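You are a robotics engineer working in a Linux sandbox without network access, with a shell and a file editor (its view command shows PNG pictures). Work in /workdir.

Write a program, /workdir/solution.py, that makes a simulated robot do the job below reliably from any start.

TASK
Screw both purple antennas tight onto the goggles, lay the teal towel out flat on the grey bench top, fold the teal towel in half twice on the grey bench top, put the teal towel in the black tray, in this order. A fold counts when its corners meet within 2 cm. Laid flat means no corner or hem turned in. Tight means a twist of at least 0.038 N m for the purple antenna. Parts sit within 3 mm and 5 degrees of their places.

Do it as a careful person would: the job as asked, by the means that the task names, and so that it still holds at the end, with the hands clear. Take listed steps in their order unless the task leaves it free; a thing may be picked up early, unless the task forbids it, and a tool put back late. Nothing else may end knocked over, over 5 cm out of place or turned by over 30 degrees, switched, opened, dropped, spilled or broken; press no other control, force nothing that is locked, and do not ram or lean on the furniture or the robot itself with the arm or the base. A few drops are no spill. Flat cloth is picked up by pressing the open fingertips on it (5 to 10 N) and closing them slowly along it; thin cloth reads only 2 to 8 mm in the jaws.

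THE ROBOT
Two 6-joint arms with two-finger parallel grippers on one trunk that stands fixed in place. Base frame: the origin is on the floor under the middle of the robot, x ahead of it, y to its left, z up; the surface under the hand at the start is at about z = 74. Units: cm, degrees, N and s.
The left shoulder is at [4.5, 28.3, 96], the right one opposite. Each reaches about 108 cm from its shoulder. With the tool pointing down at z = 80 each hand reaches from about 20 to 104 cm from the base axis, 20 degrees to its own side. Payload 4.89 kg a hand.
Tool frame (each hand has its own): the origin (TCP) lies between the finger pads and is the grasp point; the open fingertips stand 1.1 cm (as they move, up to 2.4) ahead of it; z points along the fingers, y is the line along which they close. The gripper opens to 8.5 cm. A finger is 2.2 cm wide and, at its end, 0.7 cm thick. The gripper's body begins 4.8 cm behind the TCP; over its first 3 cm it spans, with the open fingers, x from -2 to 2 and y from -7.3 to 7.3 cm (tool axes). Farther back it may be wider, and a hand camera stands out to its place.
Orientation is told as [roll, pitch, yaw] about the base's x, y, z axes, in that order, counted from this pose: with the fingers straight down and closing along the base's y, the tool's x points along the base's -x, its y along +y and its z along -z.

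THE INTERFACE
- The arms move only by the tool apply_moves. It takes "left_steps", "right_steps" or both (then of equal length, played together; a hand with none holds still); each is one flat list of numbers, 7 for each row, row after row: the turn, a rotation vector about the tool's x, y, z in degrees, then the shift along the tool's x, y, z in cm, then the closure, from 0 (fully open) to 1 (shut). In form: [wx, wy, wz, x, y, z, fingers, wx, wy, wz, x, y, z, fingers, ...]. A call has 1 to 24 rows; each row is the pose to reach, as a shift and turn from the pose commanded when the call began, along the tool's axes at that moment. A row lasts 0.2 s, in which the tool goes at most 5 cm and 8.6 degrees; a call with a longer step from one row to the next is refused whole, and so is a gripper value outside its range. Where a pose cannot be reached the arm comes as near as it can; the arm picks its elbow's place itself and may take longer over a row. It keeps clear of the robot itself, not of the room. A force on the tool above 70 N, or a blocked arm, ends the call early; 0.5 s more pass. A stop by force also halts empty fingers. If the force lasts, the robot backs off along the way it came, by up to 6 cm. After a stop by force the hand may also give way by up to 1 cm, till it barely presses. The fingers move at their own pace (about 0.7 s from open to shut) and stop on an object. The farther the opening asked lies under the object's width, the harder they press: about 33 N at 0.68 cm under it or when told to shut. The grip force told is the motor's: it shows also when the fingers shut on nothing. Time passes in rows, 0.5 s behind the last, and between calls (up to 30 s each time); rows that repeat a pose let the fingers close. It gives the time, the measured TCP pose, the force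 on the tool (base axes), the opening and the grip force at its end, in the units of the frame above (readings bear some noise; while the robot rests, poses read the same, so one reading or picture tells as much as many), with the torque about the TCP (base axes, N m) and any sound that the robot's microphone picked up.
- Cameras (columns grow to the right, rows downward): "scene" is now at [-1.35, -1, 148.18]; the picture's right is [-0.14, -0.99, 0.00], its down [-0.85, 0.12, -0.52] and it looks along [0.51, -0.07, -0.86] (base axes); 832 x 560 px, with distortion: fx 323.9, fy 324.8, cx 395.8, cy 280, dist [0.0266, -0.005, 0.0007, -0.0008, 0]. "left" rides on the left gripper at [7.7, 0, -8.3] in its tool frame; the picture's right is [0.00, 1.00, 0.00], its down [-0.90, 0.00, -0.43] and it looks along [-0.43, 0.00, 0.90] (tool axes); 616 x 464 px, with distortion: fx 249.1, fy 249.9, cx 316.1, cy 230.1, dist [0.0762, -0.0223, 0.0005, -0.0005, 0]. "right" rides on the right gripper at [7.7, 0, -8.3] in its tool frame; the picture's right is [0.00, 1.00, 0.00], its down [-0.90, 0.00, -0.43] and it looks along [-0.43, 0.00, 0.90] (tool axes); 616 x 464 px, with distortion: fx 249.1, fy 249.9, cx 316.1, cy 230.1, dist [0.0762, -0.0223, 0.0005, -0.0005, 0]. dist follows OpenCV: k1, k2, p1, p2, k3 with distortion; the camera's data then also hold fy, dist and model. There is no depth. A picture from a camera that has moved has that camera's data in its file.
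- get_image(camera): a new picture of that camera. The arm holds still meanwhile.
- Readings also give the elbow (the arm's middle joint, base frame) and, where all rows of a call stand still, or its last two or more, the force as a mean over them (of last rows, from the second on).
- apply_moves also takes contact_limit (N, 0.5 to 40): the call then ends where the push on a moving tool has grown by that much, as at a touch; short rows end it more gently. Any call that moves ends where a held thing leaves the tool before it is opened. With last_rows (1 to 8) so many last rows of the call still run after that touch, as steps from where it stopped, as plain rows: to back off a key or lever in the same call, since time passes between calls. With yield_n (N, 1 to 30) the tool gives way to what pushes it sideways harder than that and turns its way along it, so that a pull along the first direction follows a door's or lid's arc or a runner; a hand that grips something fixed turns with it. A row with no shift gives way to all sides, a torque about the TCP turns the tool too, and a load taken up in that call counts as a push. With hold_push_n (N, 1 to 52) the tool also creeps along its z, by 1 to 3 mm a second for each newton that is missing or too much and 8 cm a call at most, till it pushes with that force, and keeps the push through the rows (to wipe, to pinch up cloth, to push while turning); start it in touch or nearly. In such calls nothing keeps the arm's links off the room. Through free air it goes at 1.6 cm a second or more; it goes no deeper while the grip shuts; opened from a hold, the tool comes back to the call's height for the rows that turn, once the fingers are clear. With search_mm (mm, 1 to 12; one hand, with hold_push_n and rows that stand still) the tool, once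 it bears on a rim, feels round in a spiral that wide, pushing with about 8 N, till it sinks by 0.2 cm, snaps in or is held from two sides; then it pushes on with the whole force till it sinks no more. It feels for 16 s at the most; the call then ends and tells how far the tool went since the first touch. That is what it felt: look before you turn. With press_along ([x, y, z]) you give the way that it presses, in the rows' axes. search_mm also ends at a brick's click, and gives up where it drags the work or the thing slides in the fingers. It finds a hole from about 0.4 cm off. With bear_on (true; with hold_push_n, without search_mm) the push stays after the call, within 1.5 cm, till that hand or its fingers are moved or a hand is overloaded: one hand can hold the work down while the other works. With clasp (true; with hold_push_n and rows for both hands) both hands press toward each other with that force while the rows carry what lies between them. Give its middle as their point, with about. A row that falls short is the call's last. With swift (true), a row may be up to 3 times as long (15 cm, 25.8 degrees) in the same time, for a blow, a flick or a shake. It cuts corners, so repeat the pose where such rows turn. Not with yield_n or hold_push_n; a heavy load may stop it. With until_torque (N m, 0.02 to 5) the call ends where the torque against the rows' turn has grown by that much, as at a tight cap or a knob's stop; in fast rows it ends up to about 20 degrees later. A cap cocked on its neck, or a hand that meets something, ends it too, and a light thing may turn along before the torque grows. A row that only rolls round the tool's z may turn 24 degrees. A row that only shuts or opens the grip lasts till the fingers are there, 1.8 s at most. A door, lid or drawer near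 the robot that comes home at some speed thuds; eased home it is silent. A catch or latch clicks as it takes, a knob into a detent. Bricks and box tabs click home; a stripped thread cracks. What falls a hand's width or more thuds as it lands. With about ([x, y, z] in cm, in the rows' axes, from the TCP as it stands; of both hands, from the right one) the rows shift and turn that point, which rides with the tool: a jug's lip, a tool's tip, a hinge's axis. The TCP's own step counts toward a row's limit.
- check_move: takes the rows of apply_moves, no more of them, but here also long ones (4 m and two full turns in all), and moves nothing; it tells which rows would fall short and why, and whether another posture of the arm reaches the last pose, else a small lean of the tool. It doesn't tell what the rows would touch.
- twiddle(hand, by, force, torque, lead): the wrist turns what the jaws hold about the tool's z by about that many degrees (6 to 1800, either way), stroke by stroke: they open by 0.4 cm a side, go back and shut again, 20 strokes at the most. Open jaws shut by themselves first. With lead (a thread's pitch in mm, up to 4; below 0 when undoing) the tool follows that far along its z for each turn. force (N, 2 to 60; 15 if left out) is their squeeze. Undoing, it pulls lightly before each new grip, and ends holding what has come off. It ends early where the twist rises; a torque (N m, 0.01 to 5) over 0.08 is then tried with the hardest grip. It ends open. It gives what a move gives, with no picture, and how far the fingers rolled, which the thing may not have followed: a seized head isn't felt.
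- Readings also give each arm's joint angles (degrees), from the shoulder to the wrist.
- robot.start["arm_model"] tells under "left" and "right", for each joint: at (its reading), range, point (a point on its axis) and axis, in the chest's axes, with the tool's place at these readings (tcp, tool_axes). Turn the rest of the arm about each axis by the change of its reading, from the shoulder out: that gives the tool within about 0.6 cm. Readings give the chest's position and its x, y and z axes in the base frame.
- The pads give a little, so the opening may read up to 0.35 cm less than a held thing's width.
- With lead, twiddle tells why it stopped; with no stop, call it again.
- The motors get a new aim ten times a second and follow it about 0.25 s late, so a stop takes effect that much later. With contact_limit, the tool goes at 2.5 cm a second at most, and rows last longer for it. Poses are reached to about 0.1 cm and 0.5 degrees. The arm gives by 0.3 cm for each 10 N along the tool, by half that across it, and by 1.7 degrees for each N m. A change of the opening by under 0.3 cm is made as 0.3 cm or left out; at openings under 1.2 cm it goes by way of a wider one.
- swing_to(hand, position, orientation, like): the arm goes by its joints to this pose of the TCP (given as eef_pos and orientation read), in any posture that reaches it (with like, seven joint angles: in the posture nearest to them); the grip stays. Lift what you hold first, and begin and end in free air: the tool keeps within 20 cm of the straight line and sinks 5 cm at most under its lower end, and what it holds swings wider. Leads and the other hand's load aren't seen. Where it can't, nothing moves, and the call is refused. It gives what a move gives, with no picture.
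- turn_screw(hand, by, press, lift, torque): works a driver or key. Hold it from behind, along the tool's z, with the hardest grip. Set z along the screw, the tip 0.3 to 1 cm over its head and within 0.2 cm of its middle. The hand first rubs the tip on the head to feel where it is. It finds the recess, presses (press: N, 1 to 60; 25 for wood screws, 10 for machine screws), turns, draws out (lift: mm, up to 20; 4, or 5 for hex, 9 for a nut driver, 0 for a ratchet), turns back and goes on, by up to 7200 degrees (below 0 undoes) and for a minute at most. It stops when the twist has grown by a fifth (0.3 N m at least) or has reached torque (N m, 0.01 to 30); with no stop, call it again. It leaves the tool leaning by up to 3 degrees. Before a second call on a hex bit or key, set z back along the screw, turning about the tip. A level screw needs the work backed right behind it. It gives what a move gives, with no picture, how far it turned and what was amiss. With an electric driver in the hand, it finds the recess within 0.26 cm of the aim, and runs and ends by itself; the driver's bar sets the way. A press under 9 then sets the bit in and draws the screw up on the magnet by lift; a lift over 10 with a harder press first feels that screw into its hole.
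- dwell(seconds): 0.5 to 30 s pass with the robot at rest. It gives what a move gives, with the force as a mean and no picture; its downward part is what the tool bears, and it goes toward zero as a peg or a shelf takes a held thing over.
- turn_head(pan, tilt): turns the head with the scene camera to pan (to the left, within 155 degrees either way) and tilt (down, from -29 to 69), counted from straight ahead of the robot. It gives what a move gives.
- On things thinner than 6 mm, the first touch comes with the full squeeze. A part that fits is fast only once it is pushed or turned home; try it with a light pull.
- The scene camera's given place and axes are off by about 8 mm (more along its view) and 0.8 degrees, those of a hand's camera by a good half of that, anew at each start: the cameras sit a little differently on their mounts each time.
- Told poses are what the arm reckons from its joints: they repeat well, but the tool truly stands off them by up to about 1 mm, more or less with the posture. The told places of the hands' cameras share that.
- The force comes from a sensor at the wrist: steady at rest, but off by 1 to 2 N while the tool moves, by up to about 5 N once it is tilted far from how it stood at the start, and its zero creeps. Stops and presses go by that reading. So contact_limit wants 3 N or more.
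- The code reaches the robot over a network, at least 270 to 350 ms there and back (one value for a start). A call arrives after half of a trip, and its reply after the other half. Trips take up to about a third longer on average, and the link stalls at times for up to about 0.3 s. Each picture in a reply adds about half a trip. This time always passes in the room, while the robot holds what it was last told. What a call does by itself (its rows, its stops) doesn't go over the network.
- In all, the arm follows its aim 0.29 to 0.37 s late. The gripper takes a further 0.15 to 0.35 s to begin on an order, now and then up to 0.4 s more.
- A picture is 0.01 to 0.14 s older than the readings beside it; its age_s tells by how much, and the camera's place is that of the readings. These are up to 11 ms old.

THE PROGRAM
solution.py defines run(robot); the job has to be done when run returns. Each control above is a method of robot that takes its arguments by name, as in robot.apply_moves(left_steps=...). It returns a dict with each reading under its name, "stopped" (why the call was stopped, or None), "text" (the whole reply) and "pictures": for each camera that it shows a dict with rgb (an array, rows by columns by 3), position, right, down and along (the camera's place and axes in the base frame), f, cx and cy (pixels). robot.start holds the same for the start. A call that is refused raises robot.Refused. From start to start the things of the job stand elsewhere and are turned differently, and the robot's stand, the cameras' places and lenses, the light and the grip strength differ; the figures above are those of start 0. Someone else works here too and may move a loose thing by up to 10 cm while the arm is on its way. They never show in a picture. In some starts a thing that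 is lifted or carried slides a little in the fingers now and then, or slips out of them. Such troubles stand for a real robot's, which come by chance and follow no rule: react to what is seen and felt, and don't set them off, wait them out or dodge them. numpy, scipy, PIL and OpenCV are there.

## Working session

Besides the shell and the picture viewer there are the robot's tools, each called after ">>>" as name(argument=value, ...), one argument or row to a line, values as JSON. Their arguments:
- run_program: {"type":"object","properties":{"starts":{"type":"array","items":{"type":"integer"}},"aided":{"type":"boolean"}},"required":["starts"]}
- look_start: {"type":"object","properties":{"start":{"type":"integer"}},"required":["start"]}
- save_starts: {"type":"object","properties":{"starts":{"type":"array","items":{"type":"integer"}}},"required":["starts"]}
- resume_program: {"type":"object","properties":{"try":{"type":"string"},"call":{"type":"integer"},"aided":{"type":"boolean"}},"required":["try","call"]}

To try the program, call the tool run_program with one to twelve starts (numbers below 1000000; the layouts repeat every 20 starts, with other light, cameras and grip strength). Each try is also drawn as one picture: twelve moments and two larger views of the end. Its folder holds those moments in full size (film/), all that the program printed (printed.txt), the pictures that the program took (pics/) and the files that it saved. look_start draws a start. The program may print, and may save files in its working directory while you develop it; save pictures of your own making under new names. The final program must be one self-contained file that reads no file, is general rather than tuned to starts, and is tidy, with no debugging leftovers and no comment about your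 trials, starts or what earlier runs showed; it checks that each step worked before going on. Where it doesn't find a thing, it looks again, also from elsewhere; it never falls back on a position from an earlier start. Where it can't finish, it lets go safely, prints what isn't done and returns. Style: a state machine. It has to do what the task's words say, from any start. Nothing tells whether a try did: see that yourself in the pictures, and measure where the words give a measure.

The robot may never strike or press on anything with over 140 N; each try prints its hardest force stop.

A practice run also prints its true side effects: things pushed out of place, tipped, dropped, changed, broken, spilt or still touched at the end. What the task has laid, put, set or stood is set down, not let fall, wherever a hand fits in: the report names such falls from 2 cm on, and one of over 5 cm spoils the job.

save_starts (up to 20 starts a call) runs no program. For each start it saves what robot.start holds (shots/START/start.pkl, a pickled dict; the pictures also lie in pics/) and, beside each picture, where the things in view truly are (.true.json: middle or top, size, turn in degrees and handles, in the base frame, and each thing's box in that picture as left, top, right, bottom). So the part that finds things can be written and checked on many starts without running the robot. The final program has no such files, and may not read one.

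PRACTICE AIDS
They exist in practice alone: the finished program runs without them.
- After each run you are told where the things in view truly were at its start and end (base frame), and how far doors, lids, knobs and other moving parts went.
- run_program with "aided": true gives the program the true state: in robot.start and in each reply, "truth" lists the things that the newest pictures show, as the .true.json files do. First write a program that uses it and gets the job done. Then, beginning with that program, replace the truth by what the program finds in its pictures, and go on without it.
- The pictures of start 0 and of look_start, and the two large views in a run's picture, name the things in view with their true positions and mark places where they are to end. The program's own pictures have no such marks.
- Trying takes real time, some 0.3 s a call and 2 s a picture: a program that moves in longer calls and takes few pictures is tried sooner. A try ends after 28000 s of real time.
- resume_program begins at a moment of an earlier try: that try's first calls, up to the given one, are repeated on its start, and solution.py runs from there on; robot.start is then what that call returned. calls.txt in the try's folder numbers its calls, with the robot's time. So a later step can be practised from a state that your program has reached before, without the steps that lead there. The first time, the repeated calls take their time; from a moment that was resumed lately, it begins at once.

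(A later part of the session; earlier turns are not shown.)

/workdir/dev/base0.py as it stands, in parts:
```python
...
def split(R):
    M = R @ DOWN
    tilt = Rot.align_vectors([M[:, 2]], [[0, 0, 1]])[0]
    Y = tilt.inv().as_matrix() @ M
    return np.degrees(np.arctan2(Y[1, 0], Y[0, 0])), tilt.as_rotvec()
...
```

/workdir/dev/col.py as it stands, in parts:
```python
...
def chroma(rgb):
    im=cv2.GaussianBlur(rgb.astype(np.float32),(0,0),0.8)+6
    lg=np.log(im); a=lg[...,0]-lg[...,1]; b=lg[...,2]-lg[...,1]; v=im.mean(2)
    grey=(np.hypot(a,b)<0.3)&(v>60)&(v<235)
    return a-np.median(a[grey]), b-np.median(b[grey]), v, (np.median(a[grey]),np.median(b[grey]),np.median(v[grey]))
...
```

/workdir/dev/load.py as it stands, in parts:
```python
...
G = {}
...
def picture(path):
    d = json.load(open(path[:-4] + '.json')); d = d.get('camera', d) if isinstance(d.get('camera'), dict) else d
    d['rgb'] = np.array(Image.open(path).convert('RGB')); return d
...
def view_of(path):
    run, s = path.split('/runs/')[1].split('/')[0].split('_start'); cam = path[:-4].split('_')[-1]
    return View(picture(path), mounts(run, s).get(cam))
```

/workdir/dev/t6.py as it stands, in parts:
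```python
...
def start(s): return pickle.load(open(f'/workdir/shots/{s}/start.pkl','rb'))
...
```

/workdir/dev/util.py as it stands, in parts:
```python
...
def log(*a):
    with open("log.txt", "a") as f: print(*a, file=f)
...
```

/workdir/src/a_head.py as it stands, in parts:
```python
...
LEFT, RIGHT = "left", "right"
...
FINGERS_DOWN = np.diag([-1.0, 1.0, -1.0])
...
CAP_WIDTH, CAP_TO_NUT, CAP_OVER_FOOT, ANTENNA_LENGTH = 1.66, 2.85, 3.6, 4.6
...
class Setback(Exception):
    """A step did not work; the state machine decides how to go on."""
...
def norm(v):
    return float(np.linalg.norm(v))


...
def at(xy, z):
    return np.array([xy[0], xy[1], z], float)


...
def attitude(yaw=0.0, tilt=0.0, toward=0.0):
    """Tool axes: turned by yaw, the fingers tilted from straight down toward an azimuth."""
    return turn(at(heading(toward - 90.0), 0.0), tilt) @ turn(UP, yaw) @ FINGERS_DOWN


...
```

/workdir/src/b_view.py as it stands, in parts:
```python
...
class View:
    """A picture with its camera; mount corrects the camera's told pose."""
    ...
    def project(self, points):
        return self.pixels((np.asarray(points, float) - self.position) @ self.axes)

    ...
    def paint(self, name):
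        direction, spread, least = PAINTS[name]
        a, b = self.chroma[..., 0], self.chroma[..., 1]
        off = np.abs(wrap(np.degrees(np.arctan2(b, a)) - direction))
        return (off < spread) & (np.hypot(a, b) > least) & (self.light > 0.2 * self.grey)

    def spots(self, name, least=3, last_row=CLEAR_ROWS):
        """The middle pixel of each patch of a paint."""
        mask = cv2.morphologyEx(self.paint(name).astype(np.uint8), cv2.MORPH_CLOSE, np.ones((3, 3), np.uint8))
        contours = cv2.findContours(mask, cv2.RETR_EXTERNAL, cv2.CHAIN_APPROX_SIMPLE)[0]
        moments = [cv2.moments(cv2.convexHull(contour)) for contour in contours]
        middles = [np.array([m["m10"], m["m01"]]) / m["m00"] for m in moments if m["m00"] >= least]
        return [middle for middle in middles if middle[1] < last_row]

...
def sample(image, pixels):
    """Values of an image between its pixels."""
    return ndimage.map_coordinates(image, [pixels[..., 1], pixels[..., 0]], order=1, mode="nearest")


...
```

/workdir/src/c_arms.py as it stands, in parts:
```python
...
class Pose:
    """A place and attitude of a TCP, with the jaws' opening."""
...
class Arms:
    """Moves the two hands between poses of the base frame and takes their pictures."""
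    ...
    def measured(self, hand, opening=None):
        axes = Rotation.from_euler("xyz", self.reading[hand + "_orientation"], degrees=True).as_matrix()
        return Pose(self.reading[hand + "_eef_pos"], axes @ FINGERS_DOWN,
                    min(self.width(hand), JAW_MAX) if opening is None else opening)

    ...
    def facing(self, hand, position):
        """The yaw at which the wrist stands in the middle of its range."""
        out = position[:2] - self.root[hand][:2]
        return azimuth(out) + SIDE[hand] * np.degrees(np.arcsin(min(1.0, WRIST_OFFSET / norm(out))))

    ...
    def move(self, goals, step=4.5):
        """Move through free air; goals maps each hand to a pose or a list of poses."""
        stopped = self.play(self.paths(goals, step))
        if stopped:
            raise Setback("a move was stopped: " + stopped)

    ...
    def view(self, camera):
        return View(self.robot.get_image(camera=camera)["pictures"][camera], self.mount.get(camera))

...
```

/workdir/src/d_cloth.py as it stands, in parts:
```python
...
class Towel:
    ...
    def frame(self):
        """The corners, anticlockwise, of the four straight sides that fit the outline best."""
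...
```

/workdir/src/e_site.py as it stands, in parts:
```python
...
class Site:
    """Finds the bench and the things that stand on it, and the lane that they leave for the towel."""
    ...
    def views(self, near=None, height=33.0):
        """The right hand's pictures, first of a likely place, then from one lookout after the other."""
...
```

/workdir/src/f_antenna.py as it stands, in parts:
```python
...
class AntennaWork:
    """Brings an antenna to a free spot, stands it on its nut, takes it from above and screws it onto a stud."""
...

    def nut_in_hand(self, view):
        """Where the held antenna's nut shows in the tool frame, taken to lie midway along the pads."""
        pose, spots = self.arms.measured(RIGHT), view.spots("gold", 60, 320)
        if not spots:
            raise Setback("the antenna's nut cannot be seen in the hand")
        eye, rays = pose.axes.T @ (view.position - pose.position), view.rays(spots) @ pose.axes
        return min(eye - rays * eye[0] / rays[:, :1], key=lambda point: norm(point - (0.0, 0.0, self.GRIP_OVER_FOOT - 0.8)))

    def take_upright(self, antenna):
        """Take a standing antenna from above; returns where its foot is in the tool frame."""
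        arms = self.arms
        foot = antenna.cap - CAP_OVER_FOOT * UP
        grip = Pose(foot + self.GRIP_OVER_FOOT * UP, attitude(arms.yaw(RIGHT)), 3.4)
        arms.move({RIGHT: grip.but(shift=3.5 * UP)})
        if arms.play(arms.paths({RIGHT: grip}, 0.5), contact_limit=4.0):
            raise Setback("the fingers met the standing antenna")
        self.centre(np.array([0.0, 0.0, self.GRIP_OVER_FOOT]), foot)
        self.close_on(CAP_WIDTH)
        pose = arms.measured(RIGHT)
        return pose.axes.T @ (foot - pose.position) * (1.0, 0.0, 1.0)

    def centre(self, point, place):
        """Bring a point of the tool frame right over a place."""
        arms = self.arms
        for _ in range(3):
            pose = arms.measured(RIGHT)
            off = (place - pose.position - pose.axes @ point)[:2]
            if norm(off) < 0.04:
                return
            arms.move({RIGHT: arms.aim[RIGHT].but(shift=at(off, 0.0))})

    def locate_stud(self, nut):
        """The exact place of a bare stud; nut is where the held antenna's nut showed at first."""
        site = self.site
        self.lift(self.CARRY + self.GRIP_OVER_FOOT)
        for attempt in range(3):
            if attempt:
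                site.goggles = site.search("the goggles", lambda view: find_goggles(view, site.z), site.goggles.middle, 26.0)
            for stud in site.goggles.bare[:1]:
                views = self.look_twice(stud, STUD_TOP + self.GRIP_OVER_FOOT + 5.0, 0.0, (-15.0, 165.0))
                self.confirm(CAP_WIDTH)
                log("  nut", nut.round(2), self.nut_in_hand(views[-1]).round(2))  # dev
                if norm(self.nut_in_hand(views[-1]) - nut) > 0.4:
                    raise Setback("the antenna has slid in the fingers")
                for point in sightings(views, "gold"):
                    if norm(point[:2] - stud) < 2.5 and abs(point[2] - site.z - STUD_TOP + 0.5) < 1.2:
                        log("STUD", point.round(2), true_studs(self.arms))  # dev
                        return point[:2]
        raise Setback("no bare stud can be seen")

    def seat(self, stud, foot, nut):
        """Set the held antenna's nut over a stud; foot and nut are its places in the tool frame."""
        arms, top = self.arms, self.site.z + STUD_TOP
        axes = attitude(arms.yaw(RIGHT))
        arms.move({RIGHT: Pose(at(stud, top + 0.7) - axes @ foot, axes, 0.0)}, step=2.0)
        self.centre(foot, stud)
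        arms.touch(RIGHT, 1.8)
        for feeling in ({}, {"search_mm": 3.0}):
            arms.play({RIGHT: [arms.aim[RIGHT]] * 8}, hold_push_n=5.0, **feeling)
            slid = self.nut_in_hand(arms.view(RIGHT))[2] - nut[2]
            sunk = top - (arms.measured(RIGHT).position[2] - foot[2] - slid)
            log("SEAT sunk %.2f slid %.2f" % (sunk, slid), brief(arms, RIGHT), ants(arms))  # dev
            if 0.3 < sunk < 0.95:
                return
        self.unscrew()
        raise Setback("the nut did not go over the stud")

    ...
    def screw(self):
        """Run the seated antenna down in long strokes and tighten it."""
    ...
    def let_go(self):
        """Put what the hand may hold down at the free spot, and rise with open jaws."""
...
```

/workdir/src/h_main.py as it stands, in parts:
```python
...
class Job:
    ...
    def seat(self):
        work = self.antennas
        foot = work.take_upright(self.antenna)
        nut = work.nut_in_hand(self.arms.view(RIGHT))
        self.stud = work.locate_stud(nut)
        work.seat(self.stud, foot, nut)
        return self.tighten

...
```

```bash
cd /workdir; sed -i 's/            off = (place - pose.position - pose.axes @ point)\[:2\]/            off = place[:2] - (pose.position + pose.axes @ point)[:2]/' src/f_antenna.py; grep -h "  nut\|^STUD" runs/064*/log.txt | cut -c1-150; diff <(sed -n '/def seat/,$p' dev/f_antenna_055.py) /dev/null | head -120
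```

```text
  nut [0.   0.12 4.17] [0.   0.1  4.45]
STUD [ 44.85 -40.83  78.68] [array([ 45.29, -29.87]), array([ 44.91, -40.77])]
  nut [ 0.   -0.05  4.15] [ 0.   -0.1   4.05]
STUD [ 40.06 -27.52  78.83] [array([ 48.5 , -34.57]), array([ 40.02, -27.71])]
  nut [ 0.   -0.05  4.08] [ 0.   -0.17  3.92]
STUD [ 33.16 -15.53  78.91] [array([35.28, -4.8 ]), array([ 33.2, -15.5])]
  nut [-0.   -0.02  3.82] [0.   0.07 3.76]
STUD [ 55.62 -28.86  79.22] [array([ 48.7 , -20.34]), array([ 55.71, -28.69])]
  nut [0.   0.11 4.53] [ 0.   -0.04  4.53]
STUD [ 31.97 -20.51  78.23] [array([ 37.62, -11.18]), array([ 32.01, -20.52])]
  nut [ 0.   -0.05  3.88] [ 0.   -0.03  3.74]
STUD [ 43.66 -30.13  79.14] [array([ 40.87, -19.56]), array([ 43.69, -30.08])]
  nut [ 0.   -0.06  3.91] [0.   0.02 3.85]
STUD [ 49.92 -24.13  78.97] [array([ 50.69, -34.97]), array([ 49.93, -24.1 ])]
  nut [0.   0.14 4.27] [0.   0.18 4.54]
STUD [50.51 -8.14 78.42] [array([61.28, -6.91]), array([50.44, -8.05])]
  nut [0.   0.02 4.38] [0.   0.   4.28]
STUD [55.03 -6.17 78.63] [array([44.13, -6.49]), array([55.03, -6.11])]
  nut [ 0.   -0.01  4.19] [-0.   -0.13  4.24]
STUD [ 45.   -18.81  78.64] [array([ 48.35, -29.33]), array([ 44.98, -18.97])]
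  nut [0.   0.08 4.11] [0.   0.09 4.24]
STUD [ 39.44 -18.96  78.74] [array([38.61, -7.93]), array([ 39.37, -18.8 ])]
  nut [0.   0.08 4.33] [0.   0.08 4.48]
STUD [ 47.42 -19.9   78.65] [array([47.2 , -8.89]), array([ 47.39, -19.79])]
1,56d0
<     def seat(self, foot, nut_pixel):
<         """Set the held antenna's nut over a bare stud."""
<         arms, site = self.arms, self.site
<         self.lift(self.CARRY + self.GRIP_OVER_FOOT)
<         for attempt in range(3):
<             if attempt:
<                 site.goggles = site.search("the goggles", lambda view: find_goggles(view, site.z), site.goggles.middle, 26.0)
<             self.confirm(CAP_WIDTH)
<             stud = self.locate_stud(site.goggles.bare[0], nut_pixel) if site.goggles.bare else None
<             if stud is not None:
<                 break
<         else:
<             raise Setback("no bare stud can be seen")
<         axes = attitude(arms.yaw(RIGHT))
<         arms.move({RIGHT: Pose(at(stud, site.z + STUD_TOP + 0.5) - axes @ foot, axes, 0.0)}, step=2.0)
<         self.centre(foot, stud)
<         arms.touch(RIGHT, 1.8)
<         for search in (False, True):
<             if search:
<                 arms.play({RIGHT: [arms.aim[RIGHT]] * 4}, hold_push_n=6.0, search_mm=3.0)
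<             sunk = site.z + STUD_TOP - (arms.measured(RIGHT).position[2] - foot[2])
<             log("SEAT sunk %.2f" % sunk, brief(arms, RIGHT), ants(arms))  # dev
<             if sunk > 0.3:
<                 return stud
<         raise Setback("the nut did not go over the stud")
< 
<     def rolled(self, wrist_turn):
<         aim = self.arms.aim[RIGHT]
<         angle = self.arms.wrist_turn(RIGHT, aim.position, self.arms.yaw(RIGHT)) - wrist_turn
<         return {RIGHT: aim.but(axes=aim.axes @ turn(UP, angle))}
< 
<     def screw(self):
<         """Run the seated antenna down in long strokes and tighten it; returns whether it came tight."""
<         arms = self.arms
<         for stroke in range(3):
<             arms.play(arms.paths(self.rolled(-165.0), 1.0), hold_push_n=4.0, until_torque=0.05)
<             log("  stroke", brief(arms, RIGHT), arms.reading["right_torque"], ants(arms))  # dev
<             arms.jaws({RIGHT: 3.0})
<             arms.move(self.rolled(165.0 if stroke < 2 else 90.0))
<             self.close_on(CAP_WIDTH)
<         push = {"hold_push_n": P["push"]} if P["push"] else {}
<         def roll(angles, **o):
<             aim = arms.aim[RIGHT]
<             st = arms.play({RIGHT: [aim.but(axes=aim.axes @ turn(UP, a)) for a in angles]}, **o, **push)
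<             log("  roll %.1f" % arms.measured(RIGHT).position[2], arms.reading["right_orientation"][2], arms.reading["right_torque"], arms.force(RIGHT), [a[1] for a in ants(arms)], (st or "")[:90]); return st
<         roll([20, 40, 60, 60, 60])
<         if P["first"]:
<             for k in range(7): roll([3, 6, 8, 8, 8, 8])
<         else:
<             for k in range(2):
<                 if roll(list(np.arange(1, 25) * 2.5), until_torque=0.05): break
<             for k in range(2): arms.rest(); log("   rest", arms.reading["right_torque"], [a[1] for a in ants(arms)])
<         P["first"] = False
<         arms.jaws({RIGHT: 3.0})
<         for k in range(2): arms.rest(); log("   open", arms.reading["right_torque"], ants(arms))
<         return True
```

```bash
cd /workdir; cat > /tmp/a.py <<'E'
import glob
from PIL import Image
rows=[]
for d in sorted(glob.glob('runs/064*'))[:6]:
    p=sorted(glob.glob(d+'/pics/*right.png'))[-3:]
    rows.append([Image.open(x).crop((236,150,396,330)).resize((320,360),Image.LANCZOS) for x in (p[0],p[2])])
im=Image.new('RGB',(320*6,720))
for i,r in enumerate(rows):
    for j,x in enumerate(r): im.paste(x,(320*i,360*j))
im.save('/tmp/m.png')
E
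python3 /tmp/a.py
```

```text
(no output)
```

View /tmp/m.png

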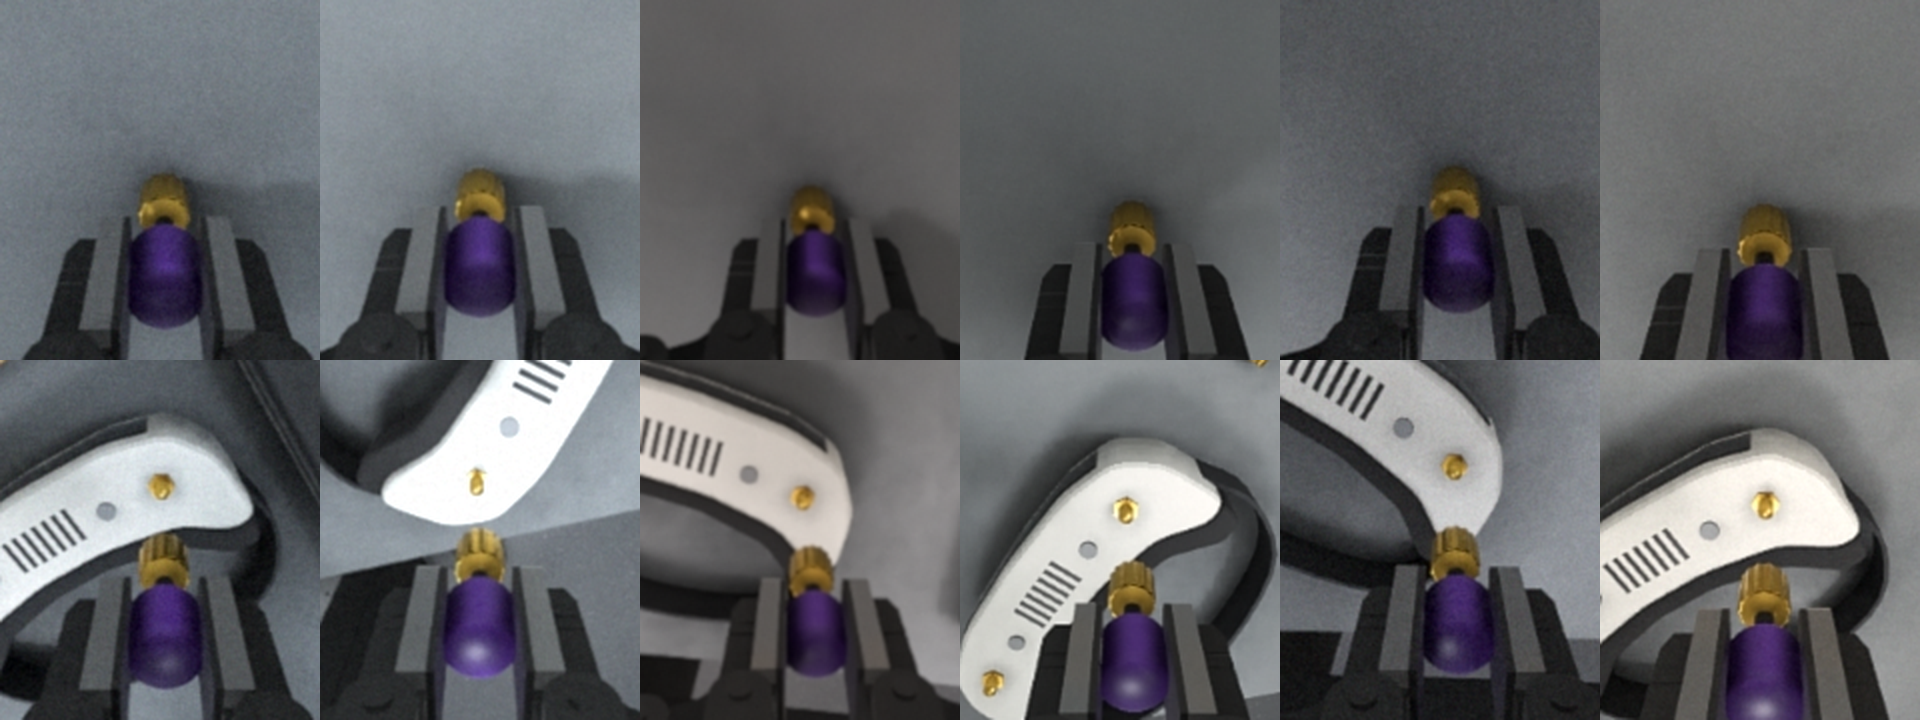

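```bash
cd /workdir; cat dev/load.py | head -30; cat > /tmp/a.py <<'E'
import glob,json,sys
import numpy as np
from PIL import Image
exec(open('src/a_head.py').read()+open('src/b_view.py').read())
for d in sorted(glob.glob('runs/064*')):
    out=[]
    for x in sorted(glob.glob(d+'/pics/*right.png'))[-3:]:
        j=json.load(open(x[:-4]+'.json')); j['rgb']=np.array(Image.open(x).convert('RGB'))
        v=View(j)
        s=min(v.spots('purple',200,400),key=lambda s:norm(s-(316,290)))
        c=int(round(s[0])); 
        a,b=v.chroma[...,0],v.chroma[...,1]
        m=v.paint('purple')[:,c-3:c+4]
        r0=int(s[1])-40
        top=r0+np.argmax(m[r0:],axis=0).mean()
        out.append((round(top,1),np.round(s,1)))
    print(d,out)
E
python3 /tmp/a.py
```

```text
import glob, json, sys, os, pickle
import numpy as np, cv2
from PIL import Image
G = {}
for f in sorted(glob.glob('/workdir/src/[a-y]_*.py')): exec(open(f).read(), G)
G['log'] = print
globals().update({k: v for k, v in G.items() if not k.startswith('__')})
def picture(path):
    d = json.load(open(path[:-4] + '.json')); d = d.get('camera', d) if isinstance(d.get('camera'), dict) else d
    d['rgb'] = np.array(Image.open(path).convert('RGB')); return d
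def pics(run, s):
    return sorted(f for f in glob.glob(f'/workdir/runs/{run}_start{s}/pics/*.png') if not os.path.basename(f).startswith('000'))
def mounts(run, s):
    m = {}
    for l in open(f'/workdir/runs/{run}_start{s}/log.txt'):
        if l.startswith('mount'): m[l.split()[1]] = np.array(l.split('[')[1].split(']')[0].split(), float)
    return m
def view_of(path):
    run, s = path.split('/runs/')[1].split('/')[0].split('_start'); cam = path[:-4].split('_')[-1]
    return View(picture(path), mounts(run, s).get(cam))
runs/064_start1 [(np.float64(261.1), array([318. , 287.4])), (np.float64(261.4), array([318.2, 286.4])), (np.float64(261.3), array([318.3, 287.7]))]
runs/064_start11 [(np.float64(257.9), array([315.4, 282.6])), (np.float64(258.0), array([315.7, 283.3])), (np.float64(257.9), array([315.5, 284. ]))]
runs/064_start12 [(np.float64(265.0), array([324.1, 285.7])), (np.float64(265.4), array([323.7, 286.1])), (np.float64(264.9), array([324. , 286.4]))]
runs/064_start14 [(np.float64(276.0), array([322.8, 300.2])), (np.float64(275.9), array([323.2, 299.6])), (np.float64(275.4), array([322.6, 301.9]))]
runs/064_start15 [(np.float64(256.7), array([324.7, 280.6])), (np.float64(257.3), array([324.6, 281.6])), (np.float64(256.7), array([325.2, 282.2]))]
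runs/064_start16 [(np.float64(281.0), array([317.4, 308. ])), (np.float64(281.1), array([318.3, 308.3])), (np.float64(281.0), array([317.6, 309.6]))]
runs/064_start18 [(np.float64(268.4), array([309.3, 290.5])), (np.float64(268.9), array([309.2, 290.7])), (np.float64(268.6), array([309.2, 291.1]))]
runs/064_start19 [(np.float64(256.3), array([309.5, 279.5])), (np.float64(256.7), array([309.5, 280.9])), (np.float64(256.6), array([310.1, 281.5]))]
runs/064_start2 [(np.float64(266.3), array([314.9, 290.4])), (np.float64(266.3), array([314.6, 291.1])), (np.float64(266.3), array([315.4, 291.2]))]
runs/064_start4 [(np.float64(268.6), array([308.9, 292.1])), (np.float64(268.7), array([309.1, 292.5])), (np.float64(268.6), array([309.2, 293.2]))]
runs/064_start5 [(np.float64(264.1), array([308. , 288.2])), (np.float64(264.3), array([307.8, 288.6])), (np.float64(264.1), array([308.4, 288.6]))]
runs/064_start8 [(np.float64(257.3), array([308. , 279.1])), (np.float64(257.3), array([308. , 279.9])), (np.float64(257.1), array([308.7, 280.1]))]
```

```bash
cd /workdir; python3 - <<'E'
import re
p='src/f_antenna.py'; s=open(p).read()
old=s[s.index('    def nut_in_hand'):s.index('    def take_upright')]
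new='''    def seen_in_hand(self, view):
        """How far ahead of the TCP the held antenna shows the lower rim of its cap, and its nut."""
        pose, runs, found = self.arms.measured(RIGHT), np.arange(0.0, 2.5, 0.02), []
        for paint, first, aside in (("purple", 1.0, CAP_WIDTH / 2), ("gold", 3.0, 0.0)):
            line = pose.position + aside * pose.axes[:, 0] + (first + runs[:, None]) * pose.axes[:, 2]
            painted = runs[sample(view.paint(paint).astype(np.float32), view.project(line)) > 0.5]
            if len(painted) < 10:
                raise Setback("the antenna cannot be seen in the hand")
            found.append(first + painted.max())
        return np.array(found)

'''
E
cat dev/sg.py; python3 dev/sg.py 063
```

```text
import sys,re,glob,numpy as np
for d in sorted(glob.glob(f'runs/{sys.argv[1]}_*')):
    print(d)
    for l in open(d+'/log.txt'):
        if re.match(r'(FOLD2|SGRIP|HANG|STOWED|END|PAT2|S\w+ C)',l) and 'C(' in l:
            c=np.array([list(map(float,m.split())) for m in re.findall(r'[CDBA]\(([^)]*)\)',l)])
            u=(c[:,:2]@[1,-1])/1.414; v=(c[:,:2]@[1,1])/1.414
            print("  %-7s out"%l.split()[0],np.round(u-u.mean(),1),"lat",np.round(v-v.mean(),1),"z",c[:,2]-(c[:,2].min() if l[0]=='H' else 0),l.split('max')[1].split()[0])
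        if l.startswith('PQ right') and ' 4 ang' in l: print('  ',l.strip())
runs/063_start0
  START   out [ 15.1  15.  -14.5 -15.6] lat [ 15.3  15.6 -15.1 -15.8] z [0.3 0.8 1.5 0.3] 43.8
  FOLD2   out [ 0.4  0.3  0.4 -1.1] lat [ 0.3  0.5 -0.2 -0.7] z [0.3 0.8 1.2 2.6] 1.9
   PQ right 0 4 ang 90 w 1.08 along -1.1 lat -0.4 z 2.2 t 322.4
  SGRIP   out [ 0.5  0.6  0.3 -1.4] lat [ 0.9 -0.1 -0.6 -0.2] z [3.4 4.8 6.  7.1] 2.2
  HANG    out [ 1.9  0.7 -0.3 -2.3] lat [ 0.8 -0.1 -0.4 -0.3] z [0.4 1.  1.2 0. ] 4.3
  STOWED  out [ 0.6  0.7  0.6 -1.9] lat [ 0.8 -0.1 -0.5 -0.1] z [1.4 3.2 4.3 6. ] 2.6
  END     out [ 0.4  0.1  0.4 -0.8] lat [-0.1  0.6  0.6 -1.1] z [0.7 1.2 2.2 3.1] 2.0
  PAT2    out [ 0.4  0.   0.4 -0.7] lat [ 0.   0.6  0.6 -1.2] z [0.7 1.2 1.8 2.8] 2.1
runs/063_start1
  START   out [ 15.   14.9 -14.2 -15.8] lat [ 15.2  15.8 -15.2 -15.8] z [0.3 1.  1.6 0.3] 43.9
  FOLD2   out [ 0.2  0.2  0.5 -0.9] lat [ 0.2  0.5 -0.3 -0.4] z [0.3 0.8 1.2 2.7] 1.4
   PQ right 0 4 ang 90 w 1.23 along -2.7 lat -0.8 z -0.5 t 300.9
  SGRIP   out [ 0.4  0.4  0.4 -1.3] lat [ 1.2 -0.4 -0.5 -0.2] z [3.  4.3 6.  7.5] 2.2
  HANG    out [ 2.2  1.  -0.6 -2.6] lat [ 1.1 -0.4 -0.6 -0.2] z [0.  0.4 1.  0. ] 5.0
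  STOWED  out [ 0.4  0.7  0.6 -1.6] lat [ 0.1  0.1 -0.3  0.1] z [0.7 2.3 4.  6. ] 2.3
  END     out [ 0.2 -0.   0.5 -0.7] lat [-1.6  0.8  0.1  0.6] z [0.7 1.3 3.  4.3] 2.5
  PAT2    out [ 0.2  0.   0.4 -0.6] lat [-1.9  0.7  0.3  0.9] z [0.7 1.  1.8 3. ] 2.9
runs/063_start10
  START   out [ 15.6  15.4 -15.2 -15.8] lat [ 15.3  14.9 -15.  -15.2] z [0.3 1.5 0.9 0.3] 43.7
  FOLD2   out [-0.1 -0.2  0.7 -0.4] lat [ 0.2 -0.2  0.7 -0.6] z [0.3 1.1 1.8 2.3] 1.7
   PQ right 0 4 ang 90 w 1.04 along -1.9 lat -0.1 z 1.3 t 239.8
  SGRIP   out [ 0.2  0.   0.7 -0.9] lat [-0.1  0.1  0.1 -0.1] z [3.  4.4 5.1 6.3] 1.6
  HANG    out [ 1.6  0.3 -0.2 -1.7] lat [ 0.   0.2 -0.  -0.2] z [0.  0.2 1.2 0.1] 3.3
  STOWED  out [-12.8   4.3   4.9   3.6] lat [ 2.2 -0.3 -0.9 -1. ] z [0.7 2.3 3.2 4.3] 18.1
  END     out [-12.9   4.2   4.9   3.9] lat [ 2.5 -0.4 -0.4 -1.7] z [0.7 2.3 3.2 4.2] 18.1
  PAT2    out [-13.    3.9   5.    4.1] lat [ 2.  -0.  -0.2 -1.7] z [0.7 1.  1.4 2. ] 18.1
runs/063_start12
  START   out [ 15.2  15.  -14.7 -15.5] lat [ 15.3  15.3 -14.9 -15.7] z [0.3 0.9 1.8 0.8] 43.7
  FOLD2   out [ 0.8  0.6 -0.1 -1.2] lat [ 0.6  0.5  0.5 -1.6] z [0.3 0.9 1.6 2.3] 3.0
   PQ right 0 4 ang 90 w 1.05 along -1.1 lat -0.3 z 1.4 t 343.8
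  SGRIP   out [ 0.4  0.6  0.2 -1.2] lat [-0.3  0.1  0.2 -0.1] z [4.1 5.4 6.8 6.3] 1.8
  HANG    out [ 1.8  0.3 -1.  -1.1] lat [-0.2 -0.1  0.3 -0. ] z [0.6 1.2 1.4 0. ] 2.9
  STOWED  out [ 0.6  0.6  0.  -1.2] lat [ 0.2 -0.2  0.   0. ] z [3.3 4.3 5.7 5.2] 1.9
  END     out [ 0.6  0.3  0.1 -1. ] lat [-0.9  1.   0.5 -0.7] z [1.7 2.7 4.3 4.4] 2.1
  PAT2    out [ 0.5  0.4  0.  -0.9] lat [-1.2  0.8  0.8 -0.4] z [1.  1.1 1.7 2.8] 2.1
runs/063_start13
  START   out [ 15.3  15.3 -14.7 -15.8] lat [ 15.   15.6 -14.8 -15.8] z [0.3 1.5 0.9 0.7] 44.2
  FOLD2   out [-0.1 -0.1  0.5 -0.3] lat [-0.4  0.2 -0.3  0.4] z [0.4 1.1 1.8 2.3] 1.1
   PQ right 0 4 ang 90 w 1.04 along -2.9 lat -0.1 z -0.2 t 246.4
  SGRIP   out [ 0.1  0.1  0.4 -0.6] lat [ 0.  -0.   0.6 -0.6] z [2.6 4.8 5.3 8. ] 1.6
  HANG    out [ 2.5  0.3  0.1 -2.8] lat [-0.  -0.   0.5 -0.5] z [0.  0.6 1.2 1.1] 5.3
  STOWED  out [-0.   0.2  0.7 -0.9] lat [-0.6  0.1  0.5 -0. ] z [1.6 2.8 3.2 6.7] 1.7
  END     out [-0.5  0.1  0.6 -0.2] lat [ 0.3 -1.  -0.1  0.8] z [0.8 2.2 2.  3.4] 1.9
  PAT2    out [-0.5  0.   0.6 -0.1] lat [ 0.3 -1.   0.3  0.4] z [0.7 1.4 1.2 2.5] 1.5
runs/063_start17
  START   out [ 14.8  15.5 -14.5 -15.9] lat [ 15.   15.1 -14.4 -15.7] z [0.3 1.3 1.6 0.9] 44.0
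  FOLD2   out [-0.1  0.4  0.3 -0.6] lat [-0.2  0.1  0.   0. ] z [0.3 1.3 1.9 2.6] 0.9
   PQ right 0 4 ang 90 w 1.12 along -2.0 lat -0.2 z 2.6 t 238.1
  SGRIP   out [ 0.1  0.6  0.3 -1. ] lat [ 0.1  0.1  0.  -0.2] z [2.9 4.4 5.  7.4] 1.7
  HANG    out [ 2.   0.7  0.1 -2.7] lat [-0.1  0.2  0.  -0.1] z [0.  0.9 0.9 0.4] 4.7
  STOWED  out [ 0.2  0.7  0.5 -1.4] lat [-0.1  0.4 -0.  -0.2] z [1.  2.5 3.2 6.5] 2.3
  END     out [ 0.1  0.4  0.3 -0.8] lat [ 0.3 -1.4 -0.1  1.1] z [0.7 1.9 2.1 2.9] 2.8
  PAT2    out [ 0.   0.4  0.3 -0.8] lat [ 0.4 -1.4 -0.   1. ] z [0.7 2.  2.1 2.8] 2.8
runs/063_start19
  START   out [ 15.5  15.2 -14.9 -15.9] lat [ 15.1  15.1 -14.7 -15.5] z [0.4 1.6 1.  0.7] 43.8
  FOLD2   out [ 0.5  0.2  0.4 -1.2] lat [-0.2 -0.   0.5 -0.3] z [0.4 1.2 1.8 2.3] 1.8
   PQ right 0 4 ang 90 w 1.05 along -1.4 lat -0.2 z 2.2 t 244.4
  SGRIP   out [ 0.4  0.2  0.4 -1. ] lat [ 0.4 -0.4  0.3 -0.3] z [3.1 5.3 5.5 7. ] 1.6
  HANG    out [ 2.2  0.1 -0.1 -2.1] lat [ 0.5 -0.4  0.2 -0.3] z [0.1 0.7 0.9 0. ] 4.3
  STOWED  out [ 0.4  0.5  0.4 -1.3] lat [ 0.6 -0.4  0.1 -0.3] z [1.5 3.8 4.2 5.9] 2.0
  END     out [ 0.1  0.1  0.5 -0.7] lat [ 0.1  0.1  0.3 -0.5] z [0.7 1.5 2.1 3.1] 1.4
  PAT2    out [ 0.   0.2  0.4 -0.6] lat [ 0.1  0.1  0.4 -0.5] z [0.7 1.3 1.8 2.5] 1.4
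runs/063_start2
runs/063_start3
  START   out [ 15.4  14.8 -14.7 -15.5] lat [ 15.4  15.2 -14.9 -15.6] z [0.3 0.9 1.3 0.3] 43.8
  FOLD2   out [ 0.3 -0.3  0.3 -0.3] lat [ 0.4  0.2 -0.4 -0.2] z [0.3 0.8 1.4 2.3] 0.9
   PQ right 0 4 ang 90 w 1.12 along -1.9 lat -0.4 z 1.5 t 268.5
  SGRIP   out [ 0.3 -0.3  0.7 -0.7] lat [ 0.8 -0.2 -0.3 -0.4] z [3.  3.6 5.  6.3] 1.6
  HANG    out [ 1.4  0.7 -0.2 -2. ] lat [ 0.8 -0.2 -0.4 -0.3] z [0.4 0.  1.5 0.5] 3.5
  STOWED  out [ 0.4 -0.1  0.6 -0.8] lat [ 0.9 -0.3 -0.5 -0. ] z [1.2 2.  3.1 5. ] 1.6
  END     out [-0.1 -0.4  0.7 -0.2] lat [-0.1  0.5  0.  -0.5] z [0.7 1.3 1.9 2.9] 1.2
  PAT2    out [-0.1 -0.4  0.6 -0.2] lat [-0.1  0.4  0.2 -0.5] z [0.7 1.1 1.5 2.5] 1.0
runs/063_start6
runs/063_start7
  START   out [ 14.9  15.6 -14.9 -15.6] lat [ 15.7  14.6 -14.7 -15.5] z [0.3 1.2 1.  0.7] 43.6
  FOLD2   out [-0.2  0.2  0.5 -0.5] lat [ 0.2 -0.7  0.5  0. ] z [0.3 1.  1.1 2. ] 1.2
   PQ right 0 4 ang 90 w 1.07 along -3.1 lat -0.2 z 0.1 t 250.7
  SGRIP   out [-0.   0.1  0.2 -0.2] lat [ 0.1 -0.1  0.7 -0.7] z [2.6 5.  4.5 7.1] 1.5
  HANG    out [ 1.9 -0.1  0.4 -2.1] lat [-0.2 -0.1  0.9 -0.6] z [0.  0.8 0.7 1.2] 4.0
  STOWED  out [-0.3  0.2  0.4 -0.3] lat [-0.8  0.1  0.8 -0.1] z [0.7 3.1 2.9 5.6] 1.7
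  END     out [-0.2  0.   0.4 -0.1] lat [-0.4 -0.3  0.4  0.3] z [0.7 1.3 1.8 2.5] 0.9
  PAT2    out [-0.2  0.1  0.4 -0.2] lat [-0.4 -0.2  0.4  0.2] z [0.7 1.3 1.8 2.5] 0.9
runs/063_start9
  START   out [ 15.5  15.3 -14.8 -15.9] lat [ 14.9  15.3 -14.8 -15.4] z [0.3 0.9 1.  1. ] 43.7
  FOLD2   out [ 0.5  0.4  0.5 -1.3] lat [-0.2  0.2 -0.  -0. ] z [0.3 0.9 1.6 2.2] 1.9
   PQ right 0 4 ang 90 w 0.84 along -2.3 lat 0.3 z -0.4 t 283.9
  SGRIP   out [ 0.5  0.2  0.1 -0.9] lat [ 0.7  0.2 -0.3 -0.5] z [2.6 4.6 6.  7.4] 1.8
  HANG    out [ 2.7  0.5 -0.7 -2.5] lat [ 0.5  0.2 -0.3 -0.4] z [0.  0.4 0.9 0.4] 5.2
  STOWED  out [ 0.5  0.5  0.2 -1.2] lat [ 0.6  0.2 -0.6 -0.2] z [1.  2.9 3.8 6. ] 1.9
  END     out [ 0.1  0.3  0.5 -0.9] lat [ 0.6 -0.2 -0.1 -0.3] z [0.7 1.1 1.9 3.6] 1.4
  PAT2    out [ 0.1  0.3  0.5 -0.8] lat [ 0.6 -0.2 -0.1 -0.3] z [0.7 1.1 1.9 3.4] 1.3
```

```bash
cd /workdir; python3 - <<'E'
p='src/f_antenna.py'; s=open(p).read()
old=s[s.index('    def nut_in_hand'):s.index('    def take_upright')]
new='''    def seen_in_hand(self, view):
        """How far ahead of the TCP the held antenna shows the lower rims of its cap and of its nut."""
        pose, found = self.arms.measured(RIGHT), []
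        for paint, runs, radius in (("purple", np.arange(0.5, 3.8, 0.02), CAP_WIDTH / 2), ("gold", np.arange(3.0, 6.3, 0.02), 0.65)):
            line = pose.position + radius * pose.axes[:, 0] + runs[:, None] * pose.axes[:, 2]
            painted = runs[sample(view.paint(paint).astype(np.float32), view.project(line)) > 0.5]
            if len(painted) < 10:
                raise Setback("the antenna cannot be seen in the hand")
            found.append(painted.max())
        return np.array(found)

'''
s=s.replace(old,new)
s=s.replace('''    def locate_stud(self, nut):
        """The exact place of a bare stud; nut is where the held antenna's nut showed at first."""''','''    def locate_stud(self, rims):
        """The exact place of a bare stud; rims is how the held antenna showed at first."""''')
s=s.replace('''                log("  nut", nut.round(2), self.nut_in_hand(views[-1]).round(2))  # dev
                if norm(self.nut_in_hand(views[-1]) - nut) > 0.4:
''','''                log("  rims", rims.round(2), self.seen_in_hand(views[-1]).round(2))  # dev
                if np.any(np.abs(self.seen_in_hand(views[-1]) - rims) > (0.25, 0.7)):
''')
s=s.replace('''    def seat(self, stud, foot, nut):
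        """Set the held antenna's nut over a stud; foot and nut are its places in the tool frame."""''','''    def seat(self, stud, foot, rims):
        """Set the held antenna's nut over a stud; foot is its end in the tool frame."""''')
s=s.replace('slid = self.nut_in_hand(arms.view(RIGHT))[2] - nut[2]','slid = self.seen_in_hand(arms.view(RIGHT))[0] - rims[0]')
open(p,'w').write(s)
p='src/h_main.py'; s=open(p).read()
s=s.replace('''        nut = work.nut_in_hand(self.arms.view(RIGHT))
        self.stud = work.locate_stud(nut)
        work.seat(self.stud, foot, nut)''','''        rims = work.seen_in_hand(self.arms.view(RIGHT))
        self.stud = work.locate_stud(rims)
        work.seat(self.stud, foot, rims)''')
open(p,'w').write(s)
E
cat > /tmp/a.py <<'E'
exec(open('dev/load.py').read())
class A: pass
for d in sorted(glob.glob('runs/064*')):
    out=[]
    for x in sorted(glob.glob(d+'/pics/*right.png'))[-3:]:
        v=view_of('/workdir/'+x); v0=View(picture(x))
        # tool pose from told camera
        j=json.load(open('start0/pics/000_right.json'))
        camt=np.array([[0,1,0],[-0.9,0,-0.43],[-0.43,0,0.9]]).T
        s=pickle.load(open(f'shots/{d.split("start")[1]}/start.pkl','rb'))
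        p0=s['pictures']['right']; V0=View(p0)
        R=FINGERS_DOWN.T@V0.axes; t=FINGERS_DOWN.T@(V0.position-np.array(s['right_eef_pos']))
        axes=v0.axes@R.T; pos=v0.position-axes@t
        w=AntennaWork.__new__(AntennaWork); w.arms=A(); w.arms.measured=lambda h:Pose(pos,axes,0)
        out.append(w.seen_in_hand(v).round(2))
    print(d,out)
E
python3 /tmp/a.py
```

```text
runs/064_start1 [array([2.06, 4.56]), array([2.06, 4.66]), array([2.06, 4.66])]
runs/064_start11 [array([1.92, 4.38]), array([1.84, 4.38]), array([1.92, 4.52])]
runs/064_start12 [array([1.8, 4.3]), array([1.72, 4.3 ]), array([1.8 , 4.18])]
runs/064_start14 [array([1.92, 4.42]), array([1.92, 4.4 ]), array([1.92, 4.4 ])]
runs/064_start15 [array([2.06, 4.72]), array([1.96, 4.68]), array([1.96, 4.6 ])]
runs/064_start16 [array([1.8, 4.3]), array([1.74, 4.3 ]), array([1.74, 4.3 ])]
runs/064_start18 [array([1.9 , 4.46]), array([1.9 , 4.58]), array([1.9 , 4.46])]
runs/064_start19 [array([2.02, 4.74]), array([2.02, 4.62]), array([2.02, 4.68])]
runs/064_start2 [array([2.08, 4.72]), array([2.08, 4.84]), array([2.08, 4.6 ])]
runs/064_start4 [array([1.82, 4.34]), array([1.82, 4.46]), array([1.82, 4.46])]
runs/064_start5 [array([1.84, 4.46]), array([1.84, 4.46]), array([1.9 , 4.58])]
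runs/064_start8 [array([1.96, 4.6 ]), array([1.96, 4.6 ]), array([1.96, 4.74])]
```

```bash
cd /workdir; sed -i 's/> (0.25, 0.7))/> (0.25, 0.5))/' src/f_antenna.py; cat > dev/mock.py <<'E'
exec(open('dev/load.py').read())
exec(open('dev/util.py').read(), G); G['log']=print
class Fake:
    class Refused(Exception): pass
    def __init__(s):
        s.r=pickle.load(open('shots/1/start.pkl','rb')); s.r['stopped']=None; s.r['text']=''; s.n=0; s.tq=0
        s.r={k:v for k,v in s.r.items() if k!='truth'}
    def dwell(s,seconds): s.r['stopped']=None; return dict(s.r)
    def twiddle(s,**k): print('twiddle',k); return dict(s.r)
    def apply_moves(s,left_steps=None,right_steps=None,**o):
        s.n+=1
        for h,st in (('left',left_steps),('right',right_steps)):
            if st is None: continue
            st=np.array(st).reshape(-1,7); assert len(st)<=24
            R=Rotation.from_euler('xyz',s.r[h+'_orientation'],degrees=True).as_matrix()@FINGERS_DOWN
            prevR=Rotation.identity(); prev=np.zeros(3)
            for q in st:
                r=Rotation.from_rotvec(q[:3],degrees=True); d=(prevR.inv()*r).as_rotvec(degrees=True)
                only=norm(d[:2])<1e-3 and norm(q[3:6]-prev)<1e-3
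                assert norm(d)<=(24 if only else 8.6) and norm(q[3:6]-prev)<=5,(d,q); prevR,prev=r,q[3:6]
            s.r[h+'_eef_pos']=list(np.array(s.r[h+'_eef_pos'])+R@st[-1,3:6])
            s.r[h+'_orientation']=list(Rotation.from_matrix(R@r.as_matrix()@FINGERS_DOWN).as_euler('xyz',degrees=True))
            s.r[h+'_gripper_width']=max(8.5*(1-st[-1,6]),1.63)
        s.r['stopped']='x' if 'contact_limit' in o or ('until_torque' in o and s.n>30) else None
        s.r['right_torque']=[0,0,0.07 if s.n>30 and 'hold_push_n' in o else 0]
        return dict(s.r)
R=Fake(); A=Arms(R); S=Site(A); S.free_spot=lambda:np.array([66.,-34]); W=AntennaWork(A,S)
W.seen_in_hand=lambda v:np.array([2,4.5]); A.view=lambda h:None
p=at((45,-30),90); A.move({RIGHT:Pose(p,attitude(A.facing(RIGHT,p)+165),0)})
try: W.seat(np.array([45.,-30]),np.array([0,0,5.]),np.array([2,4.5]))
except Setback as e: print(e)
W.screw(); W.let_go()
E
python3 dev/mock.py
```

```text
STOP x 
SEAT sunk 1.10 slid 0.00 t 0.0 [np.float64(45.0), np.float64(-30.0), np.float64(83.10000000000001)] [np.float64(0.0), np.float64(0.0), np.float64(162.9307523058977)] F [0.0, 0.0, 0.0] w 1.63 gf 0.0  []
SEAT sunk 1.10 slid 0.00 t 0.0 [np.float64(45.0), np.float64(-30.0), np.float64(83.10000000000001)] [np.float64(0.0), np.float64(0.0), np.float64(162.9307523058977)] F [0.0, 0.0, 0.0] w 1.63 gf 0.0  []
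twiddle {'hand': 'right', 'by': -1400.0, 'lead': -0.7}
the nut did not go over the stud
  stroke t 0.0 [np.float64(45.0), np.float64(-30.0), np.float64(83.10000000000001)] [np.float64(0.0), np.float64(0.0),  [0, 0, 0] []
  closed t 0.0 [np.float64(45.0), np.float64(-30.0), np.float64(83.10000000000001)] [np.float64(0.0), np.float64(0.0), np.float64(162.93075230589767)] F [0.0, 0.0, 0.0] w 1.63 gf 0.0 
  stroke t 0.0 [np.float64(45.0), np.float64(-30.0), np.float64(83.10000000000001)] [np.float64(0.0), np.float64(0.0),  [0, 0, 0] []
  closed t 0.0 [np.float64(45.0), np.float64(-30.0), np.float64(83.10000000000001)] [np.float64(0.0), np.float64(0.0), np.float64(162.93075230589767)] F [0.0, 0.0, 0.0] w 1.63 gf 0.0 
  stroke t 0.0 [np.float64(45.0), np.float64(-30.0), np.float64(83.10000000000001)] [np.float64(0.0), np.float64(0.0),  [0, 0, 0] []
  closed t 0.0 [np.float64(45.0), np.float64(-30.0), np.float64(83.10000000000001)] [np.float64(0.0), np.float64(0.0), np.float64(162.93075230589767)] F [0.0, 0.0, 0.0] w 1.63 gf 0.0 
  stroke t 0.0 [np.float64(45.0), np.float64(-30.0), np.float64(83.10000000000001)] [np.float64(0.0), np.float64(0.0),  [0, 0, 0] []
  closed t 0.0 [np.float64(45.0), np.float64(-30.0), np.float64(83.10000000000001)] [np.float64(0.0), np.float64(0.0), np.float64(162.93075230589767)] F [0.0, 0.0, 0.0] w 1.63 gf 0.0 
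  stroke t 0.0 [np.float64(45.0), np.float64(-30.0), np.float64(83.10000000000001)] [np.float64(0.0), np.float64(0.0),  [0, 0, 0] []
  closed t 0.0 [np.float64(45.0), np.float64(-30.0), np.float64(83.10000000000001)] [np.float64(0.0), np.float64(0.0), np.float64(162.93075230589767)] F [0.0, 0.0, 0.0] w 1.63 gf 0.0 
STOP x 
TIGHT [0.   0.07 0.07] []
  stroke t 0.0 [np.float64(45.0), np.float64(-30.0), np.float64(83.10000000000001)] [np.float64(0.0), np.float64(0.0),  [0, 0, 0.07] []
```

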